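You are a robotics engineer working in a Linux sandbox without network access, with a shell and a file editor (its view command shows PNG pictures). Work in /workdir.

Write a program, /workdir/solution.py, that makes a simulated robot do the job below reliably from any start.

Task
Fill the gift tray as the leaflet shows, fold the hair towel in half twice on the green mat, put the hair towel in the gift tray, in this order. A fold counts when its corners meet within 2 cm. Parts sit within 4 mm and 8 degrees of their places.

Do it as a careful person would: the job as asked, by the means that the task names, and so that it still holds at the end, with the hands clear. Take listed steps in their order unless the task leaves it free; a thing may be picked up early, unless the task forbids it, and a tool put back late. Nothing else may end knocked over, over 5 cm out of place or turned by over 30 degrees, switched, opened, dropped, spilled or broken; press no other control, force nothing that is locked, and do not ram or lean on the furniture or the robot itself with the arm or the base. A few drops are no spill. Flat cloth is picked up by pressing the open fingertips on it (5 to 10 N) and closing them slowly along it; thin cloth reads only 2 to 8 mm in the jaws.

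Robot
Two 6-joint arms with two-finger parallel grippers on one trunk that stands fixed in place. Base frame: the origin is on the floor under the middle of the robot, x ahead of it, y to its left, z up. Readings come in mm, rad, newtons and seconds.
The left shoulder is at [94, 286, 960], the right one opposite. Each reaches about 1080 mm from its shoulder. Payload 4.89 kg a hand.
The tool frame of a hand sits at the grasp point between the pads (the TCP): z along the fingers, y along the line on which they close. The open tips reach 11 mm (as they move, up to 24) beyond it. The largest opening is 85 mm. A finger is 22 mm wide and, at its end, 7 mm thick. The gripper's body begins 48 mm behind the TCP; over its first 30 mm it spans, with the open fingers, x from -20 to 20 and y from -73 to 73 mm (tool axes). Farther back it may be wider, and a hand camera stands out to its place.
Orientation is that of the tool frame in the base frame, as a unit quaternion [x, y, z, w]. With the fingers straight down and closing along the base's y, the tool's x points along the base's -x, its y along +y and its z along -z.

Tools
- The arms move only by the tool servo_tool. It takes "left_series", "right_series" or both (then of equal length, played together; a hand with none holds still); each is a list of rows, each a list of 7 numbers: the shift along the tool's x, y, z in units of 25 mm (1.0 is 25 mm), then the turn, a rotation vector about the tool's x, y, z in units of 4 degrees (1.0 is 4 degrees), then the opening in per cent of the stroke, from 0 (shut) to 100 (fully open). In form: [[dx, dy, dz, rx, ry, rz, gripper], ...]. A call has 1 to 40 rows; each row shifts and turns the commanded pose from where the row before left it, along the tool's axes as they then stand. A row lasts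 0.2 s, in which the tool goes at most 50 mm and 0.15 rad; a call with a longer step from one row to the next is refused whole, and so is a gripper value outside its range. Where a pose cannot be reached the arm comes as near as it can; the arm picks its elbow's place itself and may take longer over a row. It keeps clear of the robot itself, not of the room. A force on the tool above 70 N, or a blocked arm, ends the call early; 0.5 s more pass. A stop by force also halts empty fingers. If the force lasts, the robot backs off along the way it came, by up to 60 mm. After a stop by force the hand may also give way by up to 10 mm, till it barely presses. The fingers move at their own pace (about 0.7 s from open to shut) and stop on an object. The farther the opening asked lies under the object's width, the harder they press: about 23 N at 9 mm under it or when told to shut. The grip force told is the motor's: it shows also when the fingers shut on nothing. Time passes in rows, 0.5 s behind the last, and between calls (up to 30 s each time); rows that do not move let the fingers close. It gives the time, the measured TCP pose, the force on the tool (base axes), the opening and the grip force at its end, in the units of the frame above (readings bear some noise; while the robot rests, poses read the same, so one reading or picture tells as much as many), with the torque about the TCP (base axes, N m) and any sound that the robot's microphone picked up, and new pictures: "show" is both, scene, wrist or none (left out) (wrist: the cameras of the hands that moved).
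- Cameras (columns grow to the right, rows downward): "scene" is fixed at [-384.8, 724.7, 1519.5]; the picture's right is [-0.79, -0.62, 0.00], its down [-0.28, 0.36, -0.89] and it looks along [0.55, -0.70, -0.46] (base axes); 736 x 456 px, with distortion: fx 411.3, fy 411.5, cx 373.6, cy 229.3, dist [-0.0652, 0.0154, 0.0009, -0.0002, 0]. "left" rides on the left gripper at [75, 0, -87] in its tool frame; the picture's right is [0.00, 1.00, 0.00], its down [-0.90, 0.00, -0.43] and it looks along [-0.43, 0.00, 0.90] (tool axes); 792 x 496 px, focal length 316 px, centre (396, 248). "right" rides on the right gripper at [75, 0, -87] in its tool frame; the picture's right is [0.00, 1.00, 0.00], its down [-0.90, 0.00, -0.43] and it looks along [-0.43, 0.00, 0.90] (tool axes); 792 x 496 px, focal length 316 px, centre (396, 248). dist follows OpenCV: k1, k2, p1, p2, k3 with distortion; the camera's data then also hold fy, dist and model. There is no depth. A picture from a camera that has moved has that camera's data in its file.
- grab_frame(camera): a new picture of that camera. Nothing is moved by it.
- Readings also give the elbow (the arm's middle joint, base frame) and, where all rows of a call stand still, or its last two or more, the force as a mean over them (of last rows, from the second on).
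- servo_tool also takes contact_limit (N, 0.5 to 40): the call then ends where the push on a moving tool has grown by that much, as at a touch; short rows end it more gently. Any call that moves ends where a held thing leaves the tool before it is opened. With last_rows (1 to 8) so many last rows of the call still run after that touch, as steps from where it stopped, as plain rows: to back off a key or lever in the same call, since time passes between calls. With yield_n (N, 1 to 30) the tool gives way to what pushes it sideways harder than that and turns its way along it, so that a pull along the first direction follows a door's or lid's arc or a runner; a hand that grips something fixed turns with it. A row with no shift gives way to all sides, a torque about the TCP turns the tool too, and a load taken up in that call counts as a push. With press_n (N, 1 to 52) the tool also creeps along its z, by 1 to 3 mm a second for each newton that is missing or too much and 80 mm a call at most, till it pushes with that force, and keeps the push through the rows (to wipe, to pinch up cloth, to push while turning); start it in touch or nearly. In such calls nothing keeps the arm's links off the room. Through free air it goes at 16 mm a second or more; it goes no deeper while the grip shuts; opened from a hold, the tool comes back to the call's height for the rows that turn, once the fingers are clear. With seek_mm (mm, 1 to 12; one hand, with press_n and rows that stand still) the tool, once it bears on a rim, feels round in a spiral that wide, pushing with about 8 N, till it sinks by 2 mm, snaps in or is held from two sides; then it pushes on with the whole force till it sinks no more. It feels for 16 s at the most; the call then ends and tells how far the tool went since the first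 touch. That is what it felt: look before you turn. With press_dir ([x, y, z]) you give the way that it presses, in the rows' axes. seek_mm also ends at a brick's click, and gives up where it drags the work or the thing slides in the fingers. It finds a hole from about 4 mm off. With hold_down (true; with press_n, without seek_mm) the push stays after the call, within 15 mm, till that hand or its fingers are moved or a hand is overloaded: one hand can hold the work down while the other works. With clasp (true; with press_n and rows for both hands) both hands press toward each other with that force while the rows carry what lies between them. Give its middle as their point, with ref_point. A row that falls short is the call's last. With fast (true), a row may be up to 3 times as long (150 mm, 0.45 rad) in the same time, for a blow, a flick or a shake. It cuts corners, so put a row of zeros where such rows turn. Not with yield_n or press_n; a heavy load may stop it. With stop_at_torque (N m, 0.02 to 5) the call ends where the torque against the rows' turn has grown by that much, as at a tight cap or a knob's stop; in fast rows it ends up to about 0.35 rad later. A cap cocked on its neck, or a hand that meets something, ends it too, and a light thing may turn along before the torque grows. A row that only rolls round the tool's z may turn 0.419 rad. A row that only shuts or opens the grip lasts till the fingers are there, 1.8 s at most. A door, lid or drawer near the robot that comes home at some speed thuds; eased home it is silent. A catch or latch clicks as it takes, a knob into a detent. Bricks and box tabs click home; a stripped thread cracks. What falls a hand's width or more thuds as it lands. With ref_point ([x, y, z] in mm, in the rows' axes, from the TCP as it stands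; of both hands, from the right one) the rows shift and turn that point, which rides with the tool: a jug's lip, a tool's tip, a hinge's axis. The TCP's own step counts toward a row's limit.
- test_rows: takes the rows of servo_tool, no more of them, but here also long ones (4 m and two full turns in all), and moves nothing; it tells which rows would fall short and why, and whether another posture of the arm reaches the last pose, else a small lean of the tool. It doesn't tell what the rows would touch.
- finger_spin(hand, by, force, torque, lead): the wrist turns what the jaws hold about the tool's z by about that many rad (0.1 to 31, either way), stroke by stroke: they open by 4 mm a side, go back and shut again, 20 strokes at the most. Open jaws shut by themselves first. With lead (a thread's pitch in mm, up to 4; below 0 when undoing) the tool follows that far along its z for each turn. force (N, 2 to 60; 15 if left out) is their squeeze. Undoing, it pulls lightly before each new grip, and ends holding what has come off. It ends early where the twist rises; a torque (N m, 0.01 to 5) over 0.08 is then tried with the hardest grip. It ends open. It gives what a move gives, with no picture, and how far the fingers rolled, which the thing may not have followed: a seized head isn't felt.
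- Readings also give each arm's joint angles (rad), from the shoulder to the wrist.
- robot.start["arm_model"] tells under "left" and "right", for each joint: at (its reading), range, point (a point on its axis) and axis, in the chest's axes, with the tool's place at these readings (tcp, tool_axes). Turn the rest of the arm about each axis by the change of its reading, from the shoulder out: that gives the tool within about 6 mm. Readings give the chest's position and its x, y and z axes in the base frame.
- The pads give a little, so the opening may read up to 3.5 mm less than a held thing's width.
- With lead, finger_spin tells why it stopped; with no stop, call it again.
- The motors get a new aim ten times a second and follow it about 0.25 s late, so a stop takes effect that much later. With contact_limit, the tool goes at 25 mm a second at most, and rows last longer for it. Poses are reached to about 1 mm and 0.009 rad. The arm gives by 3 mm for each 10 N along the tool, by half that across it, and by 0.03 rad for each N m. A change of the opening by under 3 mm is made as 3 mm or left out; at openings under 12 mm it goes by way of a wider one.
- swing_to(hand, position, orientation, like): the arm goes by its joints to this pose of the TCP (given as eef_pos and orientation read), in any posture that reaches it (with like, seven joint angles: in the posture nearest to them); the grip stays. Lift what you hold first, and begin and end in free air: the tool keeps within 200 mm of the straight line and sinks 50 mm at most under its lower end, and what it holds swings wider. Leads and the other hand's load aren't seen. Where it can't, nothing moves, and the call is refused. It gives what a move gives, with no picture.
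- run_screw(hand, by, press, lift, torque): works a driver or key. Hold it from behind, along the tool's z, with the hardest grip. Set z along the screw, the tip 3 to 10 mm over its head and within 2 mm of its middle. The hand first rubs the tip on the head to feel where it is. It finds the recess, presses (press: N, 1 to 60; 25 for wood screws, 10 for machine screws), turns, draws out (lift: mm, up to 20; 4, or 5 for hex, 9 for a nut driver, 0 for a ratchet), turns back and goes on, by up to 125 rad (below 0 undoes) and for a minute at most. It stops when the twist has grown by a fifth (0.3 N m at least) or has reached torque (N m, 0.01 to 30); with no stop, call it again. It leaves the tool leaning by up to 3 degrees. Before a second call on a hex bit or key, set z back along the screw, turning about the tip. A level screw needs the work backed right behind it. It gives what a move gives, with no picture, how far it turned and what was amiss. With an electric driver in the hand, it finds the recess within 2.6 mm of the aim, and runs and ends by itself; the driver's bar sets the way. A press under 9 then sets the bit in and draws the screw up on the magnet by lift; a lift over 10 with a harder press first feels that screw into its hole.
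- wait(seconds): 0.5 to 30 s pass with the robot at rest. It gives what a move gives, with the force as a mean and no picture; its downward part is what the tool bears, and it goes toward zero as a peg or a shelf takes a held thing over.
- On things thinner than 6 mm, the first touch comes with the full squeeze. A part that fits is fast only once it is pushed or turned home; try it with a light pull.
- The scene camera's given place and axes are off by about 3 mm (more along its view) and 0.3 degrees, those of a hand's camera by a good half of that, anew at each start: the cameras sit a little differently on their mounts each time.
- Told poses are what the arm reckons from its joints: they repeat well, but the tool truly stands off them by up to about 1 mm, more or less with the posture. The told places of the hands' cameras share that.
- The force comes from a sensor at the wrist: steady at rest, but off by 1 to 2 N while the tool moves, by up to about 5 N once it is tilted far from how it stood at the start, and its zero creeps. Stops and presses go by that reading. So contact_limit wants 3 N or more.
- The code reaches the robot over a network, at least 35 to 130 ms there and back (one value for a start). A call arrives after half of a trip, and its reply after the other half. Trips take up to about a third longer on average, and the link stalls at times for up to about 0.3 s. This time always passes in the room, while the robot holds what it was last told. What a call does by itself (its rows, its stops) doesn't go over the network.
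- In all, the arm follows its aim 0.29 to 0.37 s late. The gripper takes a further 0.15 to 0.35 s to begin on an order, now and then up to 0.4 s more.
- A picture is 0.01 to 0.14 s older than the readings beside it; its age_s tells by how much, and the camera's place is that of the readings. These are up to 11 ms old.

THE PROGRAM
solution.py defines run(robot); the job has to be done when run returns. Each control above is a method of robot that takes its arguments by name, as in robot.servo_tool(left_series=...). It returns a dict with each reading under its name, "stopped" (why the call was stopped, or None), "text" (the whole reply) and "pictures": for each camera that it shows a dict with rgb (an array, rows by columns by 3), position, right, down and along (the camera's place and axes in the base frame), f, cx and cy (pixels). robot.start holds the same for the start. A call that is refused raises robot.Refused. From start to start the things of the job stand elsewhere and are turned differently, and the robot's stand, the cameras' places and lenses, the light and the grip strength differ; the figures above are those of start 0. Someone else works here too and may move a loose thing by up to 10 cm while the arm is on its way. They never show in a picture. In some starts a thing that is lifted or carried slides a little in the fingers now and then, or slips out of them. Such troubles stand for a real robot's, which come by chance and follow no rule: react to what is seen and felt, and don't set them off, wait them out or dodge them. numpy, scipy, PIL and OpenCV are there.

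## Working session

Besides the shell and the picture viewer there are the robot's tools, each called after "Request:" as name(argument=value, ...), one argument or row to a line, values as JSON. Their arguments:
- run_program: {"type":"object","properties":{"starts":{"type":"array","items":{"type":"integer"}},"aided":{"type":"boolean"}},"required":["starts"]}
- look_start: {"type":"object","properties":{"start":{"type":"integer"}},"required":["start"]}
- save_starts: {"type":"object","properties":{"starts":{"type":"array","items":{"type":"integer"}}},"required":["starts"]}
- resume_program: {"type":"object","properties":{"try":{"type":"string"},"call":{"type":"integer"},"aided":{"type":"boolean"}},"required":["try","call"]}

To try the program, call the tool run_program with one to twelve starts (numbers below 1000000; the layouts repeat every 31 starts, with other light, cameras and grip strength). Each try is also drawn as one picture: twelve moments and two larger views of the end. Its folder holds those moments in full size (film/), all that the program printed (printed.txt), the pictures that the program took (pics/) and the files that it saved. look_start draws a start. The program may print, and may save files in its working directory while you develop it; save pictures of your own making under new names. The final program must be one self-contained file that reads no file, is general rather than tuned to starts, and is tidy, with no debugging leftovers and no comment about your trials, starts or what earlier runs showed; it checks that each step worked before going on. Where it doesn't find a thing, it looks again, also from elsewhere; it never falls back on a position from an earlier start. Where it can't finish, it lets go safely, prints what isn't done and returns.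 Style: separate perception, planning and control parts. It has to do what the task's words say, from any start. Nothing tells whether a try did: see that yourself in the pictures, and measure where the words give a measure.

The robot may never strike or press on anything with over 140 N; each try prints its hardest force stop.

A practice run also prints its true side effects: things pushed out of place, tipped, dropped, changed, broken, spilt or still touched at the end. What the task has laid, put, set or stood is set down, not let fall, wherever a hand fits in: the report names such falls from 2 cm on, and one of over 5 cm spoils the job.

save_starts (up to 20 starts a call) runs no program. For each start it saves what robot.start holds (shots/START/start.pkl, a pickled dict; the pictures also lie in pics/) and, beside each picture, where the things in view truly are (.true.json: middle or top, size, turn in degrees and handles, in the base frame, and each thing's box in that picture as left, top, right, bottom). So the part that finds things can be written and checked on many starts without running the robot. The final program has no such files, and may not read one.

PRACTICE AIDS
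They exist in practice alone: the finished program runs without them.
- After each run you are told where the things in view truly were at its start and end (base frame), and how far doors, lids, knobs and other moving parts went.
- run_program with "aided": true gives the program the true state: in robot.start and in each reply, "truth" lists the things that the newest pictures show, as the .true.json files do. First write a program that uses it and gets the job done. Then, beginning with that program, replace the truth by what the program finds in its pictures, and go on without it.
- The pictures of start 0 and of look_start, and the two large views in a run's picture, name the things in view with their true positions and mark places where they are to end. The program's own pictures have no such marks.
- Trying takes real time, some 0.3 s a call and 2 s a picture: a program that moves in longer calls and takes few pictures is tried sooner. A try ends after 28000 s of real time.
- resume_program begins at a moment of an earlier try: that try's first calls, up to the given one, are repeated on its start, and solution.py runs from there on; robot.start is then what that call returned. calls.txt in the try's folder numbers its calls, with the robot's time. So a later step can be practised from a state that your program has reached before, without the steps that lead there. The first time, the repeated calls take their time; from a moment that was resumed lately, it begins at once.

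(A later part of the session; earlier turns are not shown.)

```bash
cd /workdir && cat src/e_control.py src/f_tray.py
```

```text
# ================================================================= control

class Hands:
    """Turns poses in the base frame into servo rows and keeps the latest readings."""

    GIVE = 0.3  # mm that the arm yields along the tool for each newton

    def __init__(self, robot, room):
        self.robot, self.room = robot, room
        self.reply = robot.start
        self.aim = {h: self.pose(h) for h in HANDS}
        self.jaws = {h: min(self.opening(h), STROKE) for h in HANDS}
        self.camera_error = {h: np.zeros(3) for h in HANDS}
        self.gains = {}

    def pose(self, hand):
        return Pose(np.array(self.reply[hand + "_eef_pos"], float),
                    Rotation.from_quat(self.reply[hand + "_orientation"]).as_matrix())

    def opening(self, hand):
        return float(self.reply[hand + "_opening"])

    def force(self, hand):
        return np.array(self.reply[hand + "_wrist_force"], float)

    def view(self, hand):
        picture = grab(self, hand)["pictures"][hand]
        settings = picture, self.opening(hand), self.pose(hand).R @ self.camera_error[hand]
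        if self.gains.get(hand) is None and self.room.mat is not None:
            self.gains[hand] = white_balance(View(*settings), self.room.mat)
        return View(*settings, self.gains.get(hand))

    def rows(self, hand, poses, openings):
        rows, now = [], self.aim[hand]
        for pose, opening in zip(poses, openings):
            shift = now.R.T @ (pose.p - now.p) / 25.0
            spin = Rotation.from_matrix(now.R.T @ pose.R).as_rotvec(degrees=True) / 4.0
            rows.append([float(v) for v in (*shift, *spin, np.clip(opening / STROKE * 100, 0, 100))])
            now = pose
        return rows

    def play(self, tracks, jaws=None, **options):
        """Run the tracks, with one opening or one for each row in `jaws`; False if they were stopped."""
        if not self.room.allows_tracks(tracks, self.aim):
            note_fail(self, tracks)
            raise Setback("the arms cannot take that way")
        count = len(next(iter(tracks.values())))
        jaws = {h: np.broadcast_to((jaws or {}).get(h, self.jaws[h]), count) for h in tracks}
        for first in range(0, count, 40):
            part = slice(first, first + 40)
            series = {h + "_series": self.rows(h, tracks[h][part], jaws[h][part]) for h in tracks}
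            try:
                self.reply = self.robot.servo_tool(**series, **options)
            except self.robot.Refused as refusal:
                raise Setback(str(refusal)) from refusal
            for hand in tracks:
                aim, now = tracks[hand][part][-1], self.pose(hand)
                if "press_n" in options:
                    aim = now.shifted(-self.GIVE * options["press_n"] * UP)
                elif self.reply["stopped"] or length(aim.p - now.p) > 2.5 or aim.angle_to(now) > 0.02:
                    aim = now
                self.aim[hand], self.jaws[hand] = aim, float(jaws[hand][part][-1])
            if self.reply["stopped"]:
                note_stop(self, options)
                return False
        return True

    def tracks(self, ways, speed, eased=False):
        return make_tracks({h: [self.aim[h], *way] for h, way in ways.items()}, speed, eased)

    def move(self, ways, speed=240.0, jaws=None, eased=False, **options):
        """Go through each hand's waypoints; anything that stops the hands on the way is a setback."""
        if not self.play(self.tracks(ways, speed, eased), jaws, **options):
            raise Setback(self.reply["stopped"])

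    def feel(self, hand, goal, limit, speed=25.0):
        """Go toward a pose till the hand meets something; True if it did."""
        return not self.play(self.tracks({hand: [goal]}, speed), contact_limit=limit)

    def set_jaws(self, openings, rows=1, rest=2):
        """Change the openings over so many rows, with the hands at rest."""
        jaws = {h: np.r_[np.linspace(self.jaws[h], v, rows + 1)[1:], [v] * rest] for h, v in openings.items()}
        return self.play({h: [self.aim[h]] * (rows + rest) for h in openings}, jaws)

    def travel(self, choices, jaws=None):
        """Go to the first of the given sets of goals that can be reached, with any other hand out of the way."""
        room = self.room
        rests = {h: room.rest(h) for h in HANDS}
        idle = {h: rest for h, rest in rests.items() if length(self.aim[h].p - rest.p) > 5}
        for goals in choices:
            if not room.allows({**rests, **goals}, room.SPARE / 2):
                continue
            legs = [room.route(self.aim, {**idle, **goals})]
            if None in legs:
                legs = [room.route(self.aim, rests), room.route(rests, goals)]
            if None not in legs:
                if not all(self.play(tracks, jaws) for tracks in legs):
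                    raise Setback(self.reply["stopped"])
                return goals
        raise Setback("no way to get there")

    def rise(self, hand):
        """Rise from the table, drawing the arm in where it is at the end of its reach."""
        now = self.aim[hand]
        for rise in (SAFE - now.p[2]) * UP - np.outer([0, 30, 60], at(self.room.outward(hand, now.p[:2]), 0.0)):
            tracks = self.tracks({hand: [now.shifted(rise)]}, 100)
            if rise[2] > 0 and self.room.allows_tracks(tracks, self.aim):
                self.play(tracks)
                break

    def withdraw(self, hand):
        """Rise and, where there is a way, go to rest."""
        self.rise(hand)
        tracks = self.room.route(self.aim, {hand: self.room.rest(hand)})
        if tracks:
            self.play(tracks)

    def retire(self):
        """Open the fingers and take both hands well away from the work."""
        for hand in sorted(HANDS, key=lambda h: -self.aim[h].p[2]):
            with contextlib.suppress(Setback):
                self.set_jaws({hand: max(self.opening(hand) + 12, 35)})
                self.withdraw(hand)

    def look(self, target, height, yaws, hands=HANDS, slants=(0, 10, 20, 30, 40), lead=12.0, jaws=None):
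        """A view of a point on the table, as straight from above as the arms allow."""
        choices = [{h: viewpoint(target, height, yaw, toward, slant * DEG, lead * DEG)}
                   for slant in slants for h in self.room.nearest(target, hands) for yaw in yaws
                   for toward in (heading(yaw), self.room.outward(h, target))]
        hand, = self.travel(choices, jaws)
        return self.view(hand)

    def look_around(self, target, height):
        """Views of a point on the table that slant in from three sides."""
        sights = [(h, bearing(self.room.outward(h, target)) + yaw * DEG, lean * DEG)
                  for lean in (0, 15, 30) for h in self.room.nearest(target) for yaw in (0, 180, 45, -45)]
        for hand, yaw, lean in sights:
            sides = heading(yaw + np.array([120, 0, -120]) * DEG).T
            ways = np.tan(lean) * self.room.outward(hand, target) + 0.3 * sides
            poses = [viewpoint(target, height, yaw, unit(way), np.arctan(length(way)), 0.0) for way in ways]
            if self.room.allows_legs({hand: poses}):
                return [self.view(*self.travel([{hand: pose}], {hand: 0.0})) for pose in poses]
        return []

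    def calibrate(self, hand, spot, height):
        """Find the camera's offset on its mount: it changes sides when the hand turns round under it."""
        ahead = bearing(spot - self.room.arms[hand].base[:2])
        views, axes = [], []
        for side in (1, -1):
            yaws = ahead + side * np.array([90, 70, 110]) * DEG
            views.append(self.look(spot, height, yaws, [hand], slants=[0], lead=0.0))
            axes.append(self.pose(hand).R[:2, :2])
        shift = view_shift(*views, Frame(spot, ahead), 0.4 * height)
        if shift is not None:
            self.camera_error[hand][:2] += np.linalg.solve(axes[0] - axes[1], shift)

    def pinch(self, hand, lean):
        """Press the open fingers on the cloth and shut them, the one toward `lean` staying put; True if they hold."""
        start, opening = self.aim[hand], self.jaws[hand]
        jaws = np.r_[np.linspace(opening, 0, 11)[1:], 0, 0]
        shut = opening - np.maximum(np.r_[opening, jaws[:-1]], 10)
        shut_fully = self.play({hand: [start.shifted(at(lean, 0.0) * gone / 2) for gone in shut]}, {hand: jaws},
                               press_n=7, press_dir=[float(v) for v in -start.R[2]])
        return shut_fully and self.holds_cloth(hand) and self.opening(hand) > 2.8

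    def holds_cloth(self, hand):
        return self.jaws[hand] == 0 and 1.2 < self.opening(hand) < 19


# ================================================================= the job

class Bench:
    """Finds the mat and the tray, and keeps the room's record of them up to date."""

    def __init__(self, hands):
        self.hands, self.room = hands, hands.room

    def survey(self):
        """Find the mat and the tray from high above, tilting the cameras further where they are not seen."""
        hands, views = self.hands, []
        for height, tilt in ((440, 12), (480, 30), (480, -10)):
            goals = {h: Pose(at(hands.aim[h].p, TABLE + height), tool_axes(0.0, tilt * DEG)) for h in HANDS}
            near = {h: goal.toward(self.room.rest(h).raised(goal.p[2]), 0.5) for h, goal in goals.items()}
            hands.travel([goals, near], jaws=dict.fromkeys(HANDS, 0.0))
            views += [hands.view(h) for h in HANDS]
            found = find_mat_and_tray(views)
            if found:
                self.room.mat, self.room.tray = found
                return
        raise Setback("the mat and the tray are not to be seen")

    def look_at_tray(self, turns=0):
        """A view of the tray's front row and the parts before it, which also brings the tray's frame up to date."""
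        for attempt in range(3):
            tray = self.room.tray
            yaws = tray.yaw + np.roll([0, 180, 90, -90], -turns - attempt) * DEG
            view = self.hands.look(tray.point(WELL_ROW - 10, 0), 340, yaws)
            tray = fit_tray(view, tray, 18.0)
            if tray:
                self.room.tray = tray
                return view
            self.survey()
        raise Setback("the tray is not to be seen")


class Filler:
    """Puts the bottles and the soap into the tray's front row."""

    LOOK_HEIGHT = 255.0
    LIFT, HIGH_LIFT = 37.0, 91.0  # to clear the tray's walls, and the standing bottles too
    TRIES = 7

    def __init__(self, hands, bench):
        self.hands, self.bench, self.room = hands, bench, hands.room
        ends = self.room.tray.point(WELL_ROW, np.array([-150, 150]))
        self.hand = min(HANDS, key=lambda h: np.linalg.norm(ends - self.room.arms[h].base[:2], axis=1).max())
        self.places = dict.fromkeys(PARTS)
        self.upset = set()  # parts that may have fallen over
        self.cramped = set()  # parts that have to be moved into the open before they can be gripped as usual
        self.empty = []  # places where a part seemed to lie, but the fingers found none

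    def fill(self):
        """Put in each part that is not yet in its place, and tell which ones are still missing."""
        missing = self.take_stock()
        if missing:
            self.room.filled = False
            self.hands.calibrate(self.hand, self.room.tray.point(WELL_ROW, 0), self.LOOK_HEIGHT)
        for _ in range(2):
            for part in missing:
                self.persist(part)
            missing = missing and self.take_stock()
        self.room.filled = True
        return missing

    def persist(self, part):
        for attempt in range(self.TRIES):
            try:
                standing = part not in self.upset and attempt < 2
                if standing or self.stand_up(part, anyway=attempt == 4 or part in self.cramped):
                    self.put_in(part)
                return
            except Setback as setback:
                print(f"Trying again: {setback}")
                self.let_go()

    def take_stock(self, turns=0):
        """Note where the parts stand, and tell which of them are not in their places."""
        view = self.bench.look_at_tray(turns)
        for part in PARTS:
            was_seated = self.is_seated(part, 7)
            self.places[part] = find_part(view, part, self.room.tray.moved(WELL_ROW, 0), (360, 560))
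            if was_seated and not self.is_seated(part, 7):
                self.places[part] = self.find_at_seat(part) or self.places[part]
        note_stock(self)
        return [part for part in PARTS if part in self.upset or not self.is_seated(part, 7)]

    def find_at_seat(self, part):
        return find_part(self.look_down(self.seat(part).o), part, self.seat(part), (120, 120), TRAY_FLOOR)

    def seat(self, part):
        return self.room.tray.moved(WELL_ROW, part.seat)

    def is_seated(self, part, within):
        place, seat = self.places[part], self.seat(part)
        return (place is not None and length(place.o - seat.o) < within
                and (part.hue is not None or abs(wrap(place.yaw - seat.yaw, np.pi)) < 8 * DEG))

    def floor(self, xy):
        return TRAY_FLOOR if self.room.tray.holds(xy, TRAY_SIZE) else TABLE

    def other_bottles(self, part):
        return [place.o for other, place in self.places.items()
                if place and other is not part and other.hue is not None]

    def along_row(self):
        """The two ways to hold the hand across the row, the one nearer to its present turn first."""
        facing = bearing(-self.hands.aim[self.hand].R[:, 0])
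        return sorted(self.room.tray.yaw + np.array([90, -90]) * DEG, key=lambda yaw: abs(wrap(yaw - facing)))

    def look_down(self, xy):
        return self.hands.look(xy, self.LOOK_HEIGHT, self.along_row(), [self.hand], slants=(0, 8, 16), lead=0.0)

    def look_at_seat(self, part):
        """Take the tray's frame anew, from straight above a part's seat."""
        for attempt in range(3):
            tray = fit_tray(self.look_down(self.seat(part).o), self.room.tray)
            if tray:
                self.room.tray = tray
                return
            self.take_stock()
        raise Setback("the tray is not to be seen")

    def locate(self, part):
        """The part's place as seen from straight above it."""
        for attempt in range(4):
            known = self.places[part]
            if known:
                view = self.look_down(known.o)
                place = self.places[part] = find_part(view, part, known, (240, 240), self.floor(known.o))
                if place and length(place.o - known.o) < 12:
                    return place
            if not self.places[part]:
                self.take_stock(attempt + 1)
        self.upset.add(part)
        raise Setback(f"the {part.name} is not seen standing")

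    def put_in(self, part):
        self.look_at_seat(part)
        place = self.locate(part)
        origin = self.pick(part, place)
        seat = Pose(at(self.seat(part).o, TRAY_FLOOR + part.grip), tool_axes(self.along_row()[0]))
        self.set_down(part, seat)
        if not self.is_home(part, seat):
            self.set_down(part, origin)
            raise Setback(f"the {part.name} does not go into its place")
        self.let_go()
        self.places[part] = self.find_at_seat(part)
        note_seat(self, part)
        if not self.is_seated(part, 4.5):
            raise Setback(f"the {part.name} does not sit in its place")
        self.upset.discard(part)

    def pick(self, part, place):
        """Grip a standing part from above; the pose in which that was done."""
        hands, hand, opening = self.hands, self.hand, part.width + 13
        row, others = self.along_row()[0], self.other_bottles(part)
        yaws = place.yaw + np.array([90, -90]) * DEG if part.hue is None else row + np.arange(0, 360, 15) * DEG
        yaws = sorted(yaws, key=lambda yaw: abs(wrap(yaw - row)) - min(finger_room(place.o, yaw, opening, others), 10))
        height = self.floor(place.o) + part.grip
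        choices = [{hand: Pose(at(place.o, height + 65), tool_axes(yaw))} for yaw in yaws]
        above = hands.travel(choices, {hand: opening})[hand]
        now = find_part(hands.view(hand), part, place, (240, 240), self.floor(place.o))
        if now and length(now.o - place.o) > 13:
            self.places[part] = now
            raise Setback(f"the {part.name} has moved")
        self.upset.add(part)
        if jaw_room(self.room.tray, above.raised(height), opening) < 0:
            self.cramped.add(part)
            raise Setback(f"the {part.name} stands too near the tray's wall")
        hands.move({hand: [above.raised(height + 40)]})
        if hands.feel(hand, above.raised(height), 6):
            raise Setback(f"the fingers met something above the {part.name}")
        self.grip(hand, part, part.width)
        return hands.aim[hand]

    def grip(self, hand, part, width):
        self.hands.set_jaws({hand: width - 12}, rows=3, rest=3)
        if abs(self.hands.opening(hand) - width + 1.5) > 4:
            raise Setback(f"the {part.name} is not in the jaws")

    def set_down(self, part, goal):
        """Carry the held part, as low as the other things allow, and lower it till it stands on something."""
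        hands, hand, start = self.hands, self.hand, self.hands.aim[self.hand]
        way = low_way(start.p[:2], goal.p[:2], self.other_bottles(part), 43 if part.hue is not None else 52)
        height = TABLE + part.grip + part.slide + (self.LIFT if way else self.HIGH_LIFT)
        stops = [Pose(at(xy, height), axes) for xy, axes in zip(way or [start.p, goal.p], (start.R, goal.R, goal.R))]
        note_carry(self, part, way, stops)
        hands.move({hand: [*stops, goal.raised(part.rim + part.grip + part.slide + 6)]}, 120)
        for limit in (4, 6, 8):
            hands.feel(hand, goal.shifted(-2 * UP), limit, 20)
            if abs(hands.opening(hand) - part.width + 1.5) > 4:
                raise Setback(f"the {part.name} slipped from the fingers")
            if hands.pose(hand).p[2] < goal.p[2] + 8 or hands.force(hand)[2] > 3:
                return

    def is_home(self, part, seat):
        """Whether the held part is down in its seat. One that has slid in the fingers gets there early."""
        hands, hand = self.hands, self.hand
        early = hands.pose(hand).p[2] - seat.p[2]
        if early < 8:
            return True
        tray = fit_tray(hands.view(hand), self.room.tray)
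        note(' EARLY', part.name, round(early, 1), hands.force(hand).round(), tray and self.room.tray.local(tray.o).round(1), end='')
        if tray is None or length(tray.point(WELL_ROW, part.seat) - seat.p[:2]) > 5:
            return False
        if early > part.rim - TRAY_FLOOR - 3:
            hands.play({hand: [hands.aim[hand]] * 2}, press_n=8, seek_mm=4)
            note(' SEEK', (hands.pose(hand).p - seat.p).round(1), hands.reply['text'][:160], end='')
        return hands.pose(hand).p[2] - seat.p[2] < part.slide

    def let_go(self):
        """Lower whatever is held till it stands, open the fingers and rise."""
        hands = self.hands
        for hand in HANDS:
            holding = hands.opening(hand) > hands.jaws[hand] + 5
            if holding and hands.force(hand)[2] < 2 and hands.aim[hand].p[2] > TABLE + 75:
                hands.feel(hand, hands.aim[hand].raised(TABLE + 35), 5)
            if hands.aim[hand].p[2] < SAFE:
                hands.set_jaws({hand: hands.opening(hand) + 12}, rows=2)
                hands.rise(hand)

    def search(self, part):
        """The pose of a part that may have fallen over or rolled away, or None."""
        hands, tray = self.hands, self.room.tray
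        last = self.places[part] or self.seat(part)
        tried = self.other_bottles(part) if part.hue is None else []
        yaws = tray.yaw + np.array([0, 180, 90, -90]) * DEG
        for u, v in ((-70, 0), (40, 0), (-130, -300), (-130, 300), (100, -300), (100, 300), (-130, -600)):
            try:
                view = hands.look(tray.point(u, v), 400, yaws, jaws=dict.fromkeys(HANDS, 0.0))
            except Setback:
                continue
            standing = find_part(view, part, last, (360, 560))
            for near in patches(view, part, last)[:4] + ([standing.o] if standing else []):
                if self.room.mat.local(near)[0] < LEAFLET_FOOT and all(length(near - xy) > 25 for xy in tried):
                    tried.append(near)
                    pose = find_fallen(hands.look_around(near, 280), part, near, self.floor(near))
                    note_fallen(self, part, pose, near)
                    if pose and sum(length(pose.p[:2] - xy) < 40 for xy in self.empty) < 2:
                        return pose
        return None

    def stand_up(self, part, anyway):
        """Bring a part to stand, in the empty bay unless it stands already; False if it is lost."""
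        self.take_stock()
        for go in range(3):
            pose = self.search(part)
            if pose is None:
                return False
            self.places[part] = Frame(pose.p[:2], 0.0)
            standing = pose.R[2, 2] > 0.9 and pose.p[2] < self.floor(pose.p) + part.height / 2 + 12
            if standing and (go or not anyway):
                return True
            self.retrieve(part, pose)
        raise Setback(f"the {part.name} does not stand")

    def retrieve(self, part, lying):
        hands, plan = self.hands, plan_retrieval(self.room, part, lying, self.other_bottles(part))
        if plan is None:
            raise Setback(f"the {part.name} lies out of reach")
        hand, width, grip, down = plan
        hands.travel([{hand: grip.raised(SAFE)}], {hand: width + 16})
        hands.feel(hand, grip.shifted(-4 * UP), 4)
        hands.move({hand: [hands.aim[hand].shifted(1.5 * UP)]})
        self.empty.append(lying.p[:2])
        self.grip(hand, part, width)
        self.empty.pop()
        hands.move({hand: [grip.raised(SAFE), down.raised(SAFE), down.shifted(25 * UP)]}, 120)
        hands.feel(hand, down.shifted(-12 * UP), 4, 15)
        hands.set_jaws({hand: width + 16}, rows=4)
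        hands.feel(hand, down.shifted(20 * UP - 40 * down.R[:, 2]), 8)
        hands.rise(hand)
        self.places[part] = self.room.tray.moved(BAY, 0)
        self.cramped.discard(part)
```

```bash
cd /workdir && cat src/g_towel.py src/h_run.py && cat src/c_cloth.py
```

```text
class Folder:
    """Spreads the towel, folds it twice and tows it into the tray, going by what it looks like after each step."""

    LOOK_HEIGHT, CLOSE_HEIGHT = 450.0, 240.0
    STEPS = 90
    # The towel's width and length after no, one and two folds, and by how much each may be off.
    SHAPES = (((TOWEL_WIDTH, TOWEL_LENGTH), (13, 36)),
              ((TOWEL_WIDTH / 2 + 5, TOWEL_LENGTH + 7), (9, 14)),
              ((TOWEL_WIDTH / 2 + 8, TOWEL_LENGTH / 2 + 4), (16, 28)))
    # At each stage: the corners to look at, the top layer's height, and the widest gap between edges that will do.
    # The gap is well under 2 cm, as the corners themselves lie farther apart than the edges that show from above.
    CHECKS = {1: ("Folded once", (1, 2), MAT_TOP + 9, 14.5),
              2: ("Folded twice", (1,), MAT_TOP + 16, 13.5),
              3: ("In the tray", (1,), TRAY_FLOOR + 16, 13.5)}

    def __init__(self, hands, bench):
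        self.hands, self.bench, self.room = hands, bench, hands.room
        self.place = plan_place(self.room.mat)
        self.watcher = self.room.nearest(self.place.o)[0]
        self.expected, self.away = self.room.mat.o, self.place.u
        self.held, self.missed = [], []
        self.share = 0.0  # of the towel's face that showed before it was last spread
        self.stage = 0  # the number of folds made; 3 once the towel is in the tray
        self.rejected = [0] * 4  # how often the folds were found untrue at each stage
        self.fruitless = 0  # grows with the steps that have led to no fold

    def finish(self):
        """Go on till the towel lies folded in the tray."""
        corners = self.room.mat.corners(np.array(MAT_SIZE) - 120)
        spot = min(corners, key=lambda xy: length(xy - self.room.arms[self.watcher].base[:2]))
        self.hands.calibrate(self.watcher, spot, self.LOOK_HEIGHT)
        for _ in range(self.STEPS):
            try:
                note_step(self)
                if self.step():
                    return
            except Setback as setback:
                print(f"Trying again: {setback}")
                self.fruitless += 2
                self.lay_back()
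        raise Setback("the towel did not come to lie folded in the tray")

    def step(self):
        """Do what the towel's present shape calls for; True once it lies neatly in the tray."""
        cloth = self.inspect()
        sheet = cloth.sheet(self.away)
        note_cloth(self, cloth, sheet)
        shapes = self.SHAPES[:self.stage + 1] if sheet else []
        folds = next((k for k, shape in enumerate(shapes) if sheet.measures(*shape)), None)
        if cloth.on_tray:
            self.bench.look_at_tray()
            in_bay = folds == 2 and self.room.tray.moved(BAY, 0).holds(sheet.corners, np.add(BAY_SIZE, 40)).all()
            if in_bay and self.is_neat(sheet, 3):
                return True
        elif folds is not None and self.is_neat(sheet, folds):
            if (self.fold_lengthwise, self.fold_crosswise, self.stow)[folds](sheet):
                self.stage, self.fruitless = folds + 1, 0
                return False
        bundled, self.stage = self.stage > 0 and cloth.share < 0.4, 0
        if bundled or cloth.on_tray or self.fruitless >= (14 if cloth.share > 0.8 else 10):
            self.fruitless = 0
            self.fetch(cloth)
        else:
            self.fruitless += 1
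            self.open_out(cloth)
        return False

    def inspect(self):
        """The towel's outline, from more than one place where a first view does not hold all of it."""
        hands, room, views, target = self.hands, self.room, [], self.expected
        sights = [room.tray.o, room.mat.point(0, -150), room.mat.point(0, 150), room.mat.o]
        for attempt, sight in enumerate(sights):
            watchers = [self.watcher] if length(target - self.place.o) < 250 else HANDS
            views.append(hands.look(target, self.LOOK_HEIGHT + 20 * attempt, [bearing(self.away), 0.0], watchers,
                                    slants=(10, 17, 24, 32, 40), lead=10.0, jaws=dict.fromkeys(HANDS, 0.0)))
            if any(hands.holds_cloth(h) for h in HANDS):
                raise Setback("the towel hangs from the fingers")
            cloth = Cloth(views, room.mat, room.tray)
            if cloth.found and cloth.hidden.mean() < 0.01:
                break
            target = cloth.outline[cloth.hidden].mean(0) if cloth.found else sight
        if not cloth.found:
            raise Setback("the towel is not to be seen")
        self.expected = cloth.centre
        return cloth

    def look_closely(self, xy):
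        return self.hands.look(xy, self.CLOSE_HEIGHT, bearing(self.away) + np.array([0, 90, -90, 180]) * DEG, lead=8.0)

    def is_neat(self, sheet, stage):
        """Whether the towel lies flat and the folds made so far are true, as seen from close above."""
        leeway = 0.5 * sum(self.rejected)
        neat = sheet.rounded < (13, 10, 15, 18)[stage] + 4 * leeway
        neat &= stage < 2 or sheet.sides[2] < TOWEL_LENGTH / 2 + 11 + leeway
        if neat and stage > 0:
            name, open_corners, z, limit = self.CHECKS[stage]
            corners = map(sheet.corner, open_corners)
            gap = max(corner_spread(self.look_closely(c.tip - 40 * c.outward), c, z) + note_close(self, stage, sheet) for c in corners)
            print(f"{name}: the towel's edges are {gap:.0f} mm apart at its corners.")
            neat = gap < limit + leeway
        note('' if neat else ' REJECT', end='')
        self.rejected[stage] += stage > 0 and not neat
        return neat

    def take(self, grips, height, openings, lean=(0.0, 0.0)):
        """Pinch the cloth at each grip, feeling for it from a height; each opening is tried in turn."""
        hands = self.hands
        hands.travel([{h: grip.shifted(height * UP) for h, grip in grips.items()}], dict.fromkeys(grips, openings[0]))
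        for hand, grip in grips.items():
            hands.feel(hand, pressed(grip), 4)
        for hand, grip in grips.items():
            further = list(openings[1:])
            while not hands.pinch(hand, lean):
                note_held(self, f'MISS {hand[0]} {hands.opening(hand)}')
                if not further:
                    self.missed.append(grip.p[:2])
                    raise Setback("the fingers did not get hold of the towel")
                hands.set_jaws({hand: NIP}, rest=1)
                hands.move({hand: [grip.raised(hands.aim[hand].p[2] + 20)]}, 100)
                hands.set_jaws({hand: further.pop(0)}, rest=1)
                hands.feel(hand, pressed(grip), 4)
        self.missed = []

    def carry(self, ways, speed):
        """Move hands that hold the towel, and see that they still do."""
        self.hands.move(ways, speed, eased=True)
        if not all(self.hands.holds_cloth(hand) for hand in ways):
            raise Setback("the towel slipped from the fingers")

    def slide(self, start, goal):
        """Push the towel over the mat with two fingertips."""
        hands = self.hands
        hand, first, last = plan_slide(self.room, start, goal)
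        hands.travel([{hand: first}], {hand: 70})
        note_held(self, f'slide {hand[0]} {start.local(goal.o).round()} {wrap(goal.yaw - start.yaw) / DEG:.0f}')
        hands.feel(hand, pressed(first), 3)
        hands.move({hand: [last.raised(hands.aim[hand].p[2])]}, 70, eased=True,
                   press_n=3, press_dir=[float(v) for v in -first.R[2]])
        hands.move({hand: [hands.aim[hand].raised(SAFE)]}, 120)
        self.expected = goal.o
        self.held = [(goal.point(*start.local(xy)), times) for xy, times in self.held]

    def open_out(self, cloth):
        """Lift the towel by two corners, stretch the cloth between them and trail it on to the mat."""
        hands, place = self.hands, self.place
        pairs = corner_pairs(cloth, place, self.held, self.missed)
        astray = length(cloth.centre - place.o) > 40
        plan = plan_opening(self.room, place, pairs[:1] if astray else pairs[:5])
        if plan is None:
            return self.slide(Frame(cloth.centre, place.yaw), place.moved(0, 0, 0 if astray else 30 * DEG))
        both, half = plan

        def ways(half, part):
            return {spreading.hand: spreading.way(half)[part] for spreading in both}

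        doubled = cloth.share < min(0.66, self.share + 0.06)
        openings = (NIP, NIP + 3, NIP + 7, PINCH) if doubled else (PINCH, GRASP)
        self.take({spreading.hand: spreading.grip for spreading in both}, 45, openings)
        self.share = 0.0 if doubled else cloth.share
        note('nip' * doubled, end='')
        note_open(self, both)
        self.carry({spreading.hand: [spreading.grip.raised(SAFE)] for spreading in both}, 150)
        self.carry(ways(half, np.s_[:1]), 150)
        widest = 176 if doubled and min(hands.opening(h) for h in HANDS) <= 4.2 else 195
        hands.play(hands.tracks(ways(widest, np.s_[:1]), 12), contact_limit=3.5)
        tips = [hands.pose(h).p + FINGER_TIP * hands.pose(h).R[:, 2] for h in HANDS]
        half = min(length(tips[0] - tips[1]) / 2 - 2, widest)
        note_held(self, f'half {half:.0f}')
        self.carry(ways(half, np.s_[1:2]), 150)
        hands.move(ways(half, np.s_[2:]), 130, eased=True)
        self.held = [(s.way(half)[-1].p[:2], times_held(s.grip.p[:2], self.held) + 1) for s in both]
        self.expected, self.away = place.o, place.u
        hands.set_jaws(dict.fromkeys(HANDS, 30), rest=1)
        hands.move({h: [drawn_back(hands.aim[h], 20, 90)] for h in HANDS}, 150)

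    def fold_lengthwise(self, sheet):
        """Lift the towel by its long middle line, so that the halves hang together, and lay them down."""
        hands = self.hands
        plan = plan_lengthwise_fold(self.room, sheet, max(17 - 3 * self.rejected[1], 8))
        if plan is None:
            return False
        ways, strip = plan
        self.take({h: way[0] for h, way in ways.items()}, 14, (PINCH, GRASP))
        self.held, self.share = [(strip.point(-60, v), 2) for v in (190, -190)], 1.0
        note_held(self, 'f1')
        self.carry({h: way[1:-4] for h, way in ways.items()}, 120)
        self.carry({h: way[-4:] for h, way in ways.items()}, 120)
        self.expected, self.away = strip.o, strip.u
        hands.set_jaws({h: max(16, 2.75 * hands.opening(h) + 3) for h in HANDS}, rest=1)
        hands.move({h: [drawn_back(hands.aim[h], 35, 14)] for h in HANDS}, 100)
        hands.move({h: [drawn_back(hands.aim[h], 10, 70)] for h in HANDS}, 100, dict.fromkeys(HANDS, 36))
        return True

    def fold_crosswise(self, strip):
        """Carry the left end of the strip over to the right one, and pull it on till the stripe lies in the fold."""
        hands = self.hands
        plan = plan_crosswise_fold(self.room, strip)
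        if plan is None:
            return False
        hand = plan.hand
        self.held, self.share = [], 1.0
        self.take({hand: plan.grip}, 14, [GRASP], -strip.frame.v)
        note_held(self, f'f2 {note_f2}')
        pulled = self.pull_over(plan, 2 * STRIPE * strip.hem_left)
        note(f' pulled {pulled:.0f}', end='')
        self.expected = strip.frame.point(0, -TOWEL_LENGTH / 4)
        gone, jaws = (0, 5, 12, 18, 20), (20, 34, 46, 50, 50)
        releasing = [plan.pose(plan.SHORT - pulled - v, 34, opening) for v, opening in zip(gone, jaws)]
        hands.play({hand: releasing}, {hand: jaws})
        hands.move({hand: plan.away()[:2]}, 80)
        self.sweep(plan.frame)
        return True

    def pull_over(self, plan, late):
        """Carry the held end over, and pull it on till the ends meet; how far that was.

        The stripe comes up over the fold just as they do, or so much later where it lies beyond the middle.
        """
        hand, spine = plan.hand, plan.frame.moved(-40, 205)
        for pulled in np.arange(0, plan.FARTHEST, plan.HOP):
            self.carry({hand: plan.hop(late + pulled) if pulled else plan.arc(late)}, 100 if pulled else 130)
            showing = stripe_showing(self.hands.view(hand), spine)
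            if showing is None or showing > 0.75:
                to_go = np.interp(showing or 0, (0.75, 1.1, 2.5, 4.5), (8, 6.5, 5, 1))
                goal = np.interp(plan.roll, (0, 28), (0.8, 1)) * pulled + to_go
                if late:
                    self.carry({hand: plan.arc(late + pulled)[:1:-1] + plan.arc(goal - plan.HOP)[3:]}, 130)
                elif goal < pulled + 1:
                    return pulled
                self.carry({hand: plan.hop(goal)}, 100)
                return goal
        self.stage = 0
        self.carry({hand: plan.arc()[::-1] + [plan.grip.shifted(10 * UP)]}, 130)
        raise Setback("the stripe did not come up over the fold")

    def sweep(self, frame):
        """Brush forward any end that lies folded back on top."""
        plan = plan_sweep(self.room, frame)
        if plan:
            hand, way = plan
            self.hands.travel([{hand: way[0]}], {hand: 56})
            self.hands.move({hand: way[1:]}, 80)

    def stow(self, packet):
        """Take the folded towel by its spine and tow it over the tray's wall into the bay."""
        hands, opening, onward = self.hands, 42.0, packet.frame.v
        self.bench.look_at_tray()
        tray = self.room.tray
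        plan = plan_stowing(self.room, packet, tray)
        if plan is None:
            return False
        hand, ready, ways = plan
        hands.travel([{hand: ready}], {hand: opening})
        hands.feel(hand, ready.shifted(-16 * UP), 3, 20)
        hands.move({hand: [hands.aim[hand].shifted(at(-28 * onward, 1))]}, 60)
        jaws = np.r_[np.linspace(opening, 0, 7)[1:], 0, 0, 0]
        shut = opening - np.maximum(np.r_[opening, jaws[:-1]], 12)
        lower_finger_still = [hands.aim[hand].shifted(at(-0.354 * gone * onward, -0.27 * gone)) for gone in shut]
        hands.play({hand: lower_finger_still}, {hand: jaws})
        note_held(self, f'spine {hand[0]}')
        if hands.opening(hand) < 4:
            raise Setback("the fingers did not get hold of the folded towel")
        for way, speed in zip(ways, (100, 100, 60)):
            self.carry({hand: way}, speed)
        self.expected, self.away = tray.point(BAY, 0), tray.u
        end = hands.aim[hand]
        hands.play({hand: [end.shifted(rise * UP) for rise in (0, 2, 5, 7, 7)]}, {hand: [20, 26, 32, 32, 32]})
        hands.move({hand: ways[-1][:1]}, 50, {hand: 50})
        hands.move({hand: ways[-1][1:]}, 100)
        return True

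    def fetch(self, cloth):
        """Take the towel with one hand, wherever and however it lies, and trail it on to the mat."""
        hand, grip = plan_fetching(self.room, cloth, self.place, self.missed)
        self.take({hand: grip}, 70, (NIP, PINCH))
        note_held(self, 'fetch')
        self.held, self.share = [], 0.0
        self.put_down(hand, plan_trailing(self.room, hand, grip, self.place))

    def put_down(self, hand, way):
        self.expected, self.away = self.place.o, self.place.u
        self.hands.move({hand: way}, 150, eased=True)
        self.hands.set_jaws({hand: 45})
        self.hands.rise(hand)

    def lay_back(self):
        """After a setback: trail what is still held on to the mat, let go and rise."""
        hands = self.hands
        for hand in sorted(HANDS, key=lambda h: (hands.holds_cloth(h), hands.aim[h].p[2])):
            with contextlib.suppress(Setback):
                alone = hands.holds_cloth(hand) and not hands.holds_cloth(other_hand(hand))
                if alone and hands.aim[hand].p[2] > TABLE + 70:
                    way = plan_trailing(self.room, hand, hands.aim[hand], self.place)
                    self.put_down(hand, way or [hands.aim[hand].raised(TABLE + 70)])
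            with contextlib.suppress(Setback):
                hands.set_jaws({hand: max(hands.jaws[hand], 35)})
                hands.withdraw(hand)


def run(robot):
    hands = Hands(robot, Room(robot.start))
    bench = Bench(hands)
    missing, stowed = PARTS, False
    try:
        bench.survey()
        filler = Filler(hands, bench)
        missing = filler.fill()
        Folder(hands, bench).finish()
        stowed = True
        missing = filler.fill()
    except Exception as trouble:  # whatever it is, the hands have to let go and the job has to be reported
        print(f"Giving up: {trouble}")
    hands.retire()
    undone = [f"the {part.name} is not in its place" for part in missing]
    if not stowed:
        undone.append("the towel does not lie folded in the tray")
    print("Not done: " + "; ".join(undone) if undone else "Done.")
def view_shift(first, second, around, size):
    """How far the table appears shifted in one view against another from the same place, or None."""
    step, reach = 0.5, 24

    def detail(view):
        level = np.log(view.plan(around, (size, size), MAT_TOP, step).rgb.mean(-1) + 4)
        return level - cv2.GaussianBlur(level, (0, 0), 4 / step)

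    likeness = cv2.matchTemplate(detail(first), detail(second)[reach:-reach, reach:-reach], cv2.TM_CCOEFF_NORMED)
    rows, columns = np.array(np.unravel_index(likeness.argmax(), likeness.shape)) - reach
    return around.point(rows * step, columns * step) - around.o if likeness.max() > 0.4 else None


@dataclass
class Corner:
    """A pointed place of an outline, with the directions of its two edges."""
    tip: np.ndarray
    edges: np.ndarray
    angle: float

    @property
    def outward(self):
        return -unit(self.edges.sum(0))


@dataclass
class Sheet:
    """Cloth that lies as a rectangle; its corners are near right, far right, far left and near left."""
    corners: np.ndarray
    rounded: float = 0.0  # how far the outline stays from the corner that it fills least
    hem_left: bool = False

    @property
    def frame(self):
        a, b, c, d = self.corners
        return Frame(self.corners.mean(0), bearing(c + d - a - b) - np.pi / 2)

    @property
    def sides(self):
        """The widths at the right and left end, then the lengths of the near and far edge."""
        return np.linalg.norm(self.corners[[0, 3, 0, 1]] - self.corners[[1, 2, 3, 2]], axis=1)

    def corner(self, k):
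        edges = [unit(self.corners[(k + step) % 4] - self.corners[k]) for step in (1, -1)]
        return Corner(self.corners[k], np.array(edges), np.pi / 2)

    def measures(self, size, slack):
        return bool((np.abs(self.sides - np.repeat(size, 2)) < np.repeat(slack, 2)).all())


class Cloth:
    """The towel's outline, as all the given views agree on it, and the `share` of the open towel's area within it."""

    STEP = 1.5

    def __init__(self, views, mat, tray):
        plans = [view.plan(mat.moved(0, 100), (800, 1100), MAT_TOP + 4, self.STEP) for view in views]
        places = plans[0].places()
        back = mat.local(places)[..., 0]
        on_mat, on_tray = mat.holds(places, np.array(MAT_SIZE) - 24), tray.holds(places, np.add(TRAY_SIZE, 10))
        free = (back > TABLE_EDGE + 3) & (back < LEAFLET_FOOT) & ~(on_tray & (tray.local(places)[..., 0] < DIVIDER))
        seen = np.any([plan.seen for plan in plans], axis=0)
        mask = seen & np.all([self.towel_mask(plan, on_mat, on_tray, free) | ~plan.seen for plan in plans], axis=0)
        self.on_tray = (mask & on_tray).sum() * self.STEP ** 2 > 2500
        self.white = places[mask & np.any([self.white_mask(plan) for plan in plans], axis=0)]
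        contours, _ = cv2.findContours(np.uint8(mask), cv2.RETR_EXTERNAL, cv2.CHAIN_APPROX_NONE)
        contour = max(contours, key=cv2.contourArea, default=np.zeros((1, 1, 2), np.int32))
        columns, rows = contour[:, 0].T
        self.share = cv2.contourArea(contour) * self.STEP ** 2 / (TOWEL_WIDTH * TOWEL_LENGTH)
        self.found = self.share > 0.1
        self.outline = plans[0].place(rows, columns)
        self.hidden = ndimage.binary_dilation(~seen, iterations=3)[rows, columns]
        self.centre = (self.outline.min(0) + self.outline.max(0)) / 2

    @staticmethod
    def white_mask(plan):
        colours = Colours(plan.rgb)
        bright = np.percentile(np.append(plan.rgb[plan.seen & colours.terry(), 0], 255), 60)
        return plan.seen & colours.pale() & (plan.rgb[..., 2] > 0.58 * bright)

    @classmethod
    def towel_mask(cls, plan, on_mat, on_tray, free):
        """Yellow terry together with the white hem and stripe, which are looked for where nothing else is white."""
        colours = Colours(plan.rgb)
        terry = colours.terry() | (on_mat & colours.wood() & (colours.yellow > 0.35))
        terry &= ~on_tray | (colours.yellow - colours.red > 0.45)
        terry = ndimage.binary_opening(terry & plan.seen, iterations=2)
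        near = ndimage.distance_transform_edt(~terry) * cls.STEP < 14
        white = cls.white_mask(plan)
        broad = ndimage.binary_dilation(ndimage.binary_opening(white & ~on_mat, np.ones((15, 15))), iterations=3)
        white &= near & free & ~broad
        return ndimage.binary_opening(ndimage.binary_closing(terry | white, np.ones((5, 5))), np.ones((3, 3)))

    def tips(self):
        """The places where the outline comes to a point."""
        way = np.r_[0, np.cumsum(np.linalg.norm(np.diff(self.outline, axis=0), axis=1))]
        stations = np.arange(0, way[-1], 1.0)
        points = np.stack([np.interp(stations, way, values) for values in (*self.outline.T, self.hidden)], 1)
        line, hidden = ndimage.gaussian_filter1d(points[:, :2], 2, axis=0, mode="wrap"), points[:, 2]
        ahead, behind = (np.roll(line, shift, axis=0) - line for shift in (-36, 36))
        sense = np.sign(cv2.contourArea(np.float32(line), True))
        angles = sense * (np.arctan2(*behind.T[::-1]) - np.arctan2(*ahead.T[::-1])) % (2 * np.pi)
        pointed = (angles == ndimage.minimum_filter1d(angles, 51, mode="wrap")) & (angles < 140 * DEG)
        return [Corner(line[k], np.array([unit(ahead[k]), unit(behind[k])]), angles[k])
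                for k in np.flatnonzero(pointed & (hidden == 0))]

    def inner_spots(self):
        """Places on the cloth: just inside its corners, the sharpest first, and then anywhere, the deepest first."""
        outline = np.float32(self.outline)
        grid = self.centre + np.array(list(itertools.product(range(-240, 241, 30), repeat=2)))
        depths = np.array([cv2.pointPolygonTest(outline, xy, True) for xy in grid.tolist()])
        tips = sorted(self.tips(), key=lambda corner: corner.angle)
        return ([corner.tip - inset * corner.outward for inset in (36, 56) for corner in tips]
                + [grid[k] for k in np.argsort(-depths)[:12] if depths[k] > 15])

    def stripe_between(self, a, b):
        """How much of the white stripe shows where it would meet a long edge from a to b, from 0 to 1."""
        shares = [0.0]
        for shift, slant, side in itertools.product(range(-30, 31, 6), (-10, 0, 10), (-90, 90)):
            line = Frame((a + b) / 2 + shift * unit(b - a), bearing(b - a) + (side + slant) * DEG)
            along, across = line.local(self.white).T
            shares.append(len(np.unique(along[(np.abs(across) < 2.5) & (along > 10) & (along < 100)] // 5)) / 18)
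        return max(shares)

    def sheet(self, away):
        """The rectangle that the cloth fills, its far edge toward a direction; None if it fills none."""
        centre, size, angle = cv2.minAreaRect(np.float32(self.outline))
        frame = Frame(np.array(centre, float), (angle + 90 * (size[0] > size[1])) * DEG).facing(away)
        half, corners = np.sort(size) / 2, []
        for signs in np.array([[-1, -1], [1, -1], [1, 1], [-1, 1]]):
            inset = half - frame.local(self.outline[~self.hidden]) * signs
            lines = []
            for across, along in (inset.T, inset.T[::-1]):
                edge = (across < np.minimum(along, 35)) & (along > 18) & (along < 115)
                if edge.sum() < 25:
                    return None
                lines.append(np.polyfit(along[edge], across[edge], 1))
            (slope_u, inset_u), (slope_v, inset_v) = lines
            meeting = np.linalg.solve([[1, -slope_u], [-slope_v, 1]], [inset_u, inset_v])
            corners.append(frame.point(*(signs * (half - meeting))))
        corners = np.array(corners)
        rounded = max(np.linalg.norm(self.outline - corner, axis=1).min() for corner in corners)
        astray = max(abs(cv2.pointPolygonTest(np.float32(corners), point, True))
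                     for point in self.outline[~self.hidden][::4].tolist())
        self.dbg = round(rounded), round(astray)
        along = frame.local(self.white)[:, 1]
        hem_left = np.sign(along[np.abs(along) > half[1] - 20]).sum() > np.sign(along[np.abs(along) < 30]).sum()
        self.dbg += int(np.sign(along[np.abs(along) > half[1] - 20]).sum()), int(np.sign(along[np.abs(along) < 30]).sum())
        return Sheet(corners, rounded, hem_left) if rounded < 25 and astray < 24 else None


def stripe_showing(view, spine):
    """How many mm of the white stripe have come up over the fold along a frame's u; None if that is out of view."""
    plan = view.plan(spine, (64, 90), MAT_TOP + 18, 0.4)
    colours = Colours(plan.rgb)
    terry = plan.seen & colours.terry()
    in_view = terry.any(1) & ((plan.seen & ~terry).sum(1) * plan.step > 4)
    if in_view.sum() * plan.step < 12:
        note(' wNone', end='')
        return None
    whiteness = np.clip((plan.rgb[..., 2] / np.median(plan.rgb[terry, 0]) - 0.7) / 0.15, 0, 1)
    beside = (ndimage.distance_transform_edt(~terry) * plan.step < 10) & (colours.red > -0.1) & plan.seen
    note(f' w{np.percentile((whiteness * beside)[in_view].sum(1), 80) * plan.step:.1f}/{in_view.sum() * plan.step:.0f}', end='')
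    return float(np.percentile((whiteness * beside)[in_view].sum(1), 80) * plan.step)


def corner_spread(view, corner, z):
    """How far apart the layers end at a corner, from the dark lines along their edges."""
    step, gaps = 0.5, []
    for along, inward in (corner.edges, corner.edges[::-1]):
        patch = Frame(corner.tip + 45 * along + 42 * inward, bearing(inward) - np.pi / 2)
        plans = [view.plan(patch.moved(0, 0, slant * DEG), (50, 110), z, step) for slant in range(-12, 13, 2)]
        strength = 0.0
        for plan in plans:
            level = ndimage.gaussian_filter(np.log(plan.rgb[..., 0] + 4), (4, 0.6))
            lines = ndimage.grey_closing(level, (1, 13)) - level
            strength = np.maximum(strength, np.percentile(lines * plan.seen, 35, axis=0))
        colours = Colours(plans[len(plans) // 2].rgb)
        red = colours.rgb[..., 0]
        cloth = (colours.terry() | colours.pale()) & (red > 0.6 * np.median(red[:, 100:]))
        outer = np.argmax(ndimage.binary_opening(cloth.mean(0) > 0.5, np.ones(6)))
        edges = np.flatnonzero((strength == ndimage.maximum_filter1d(strength, 13)) & (strength > 0.06))
        gaps.append((edges.max(initial=outer) - outer) * step)
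    note(f' e{gaps[0]:.0f},{gaps[1]:.0f}', end='')
    return length(gaps)
```

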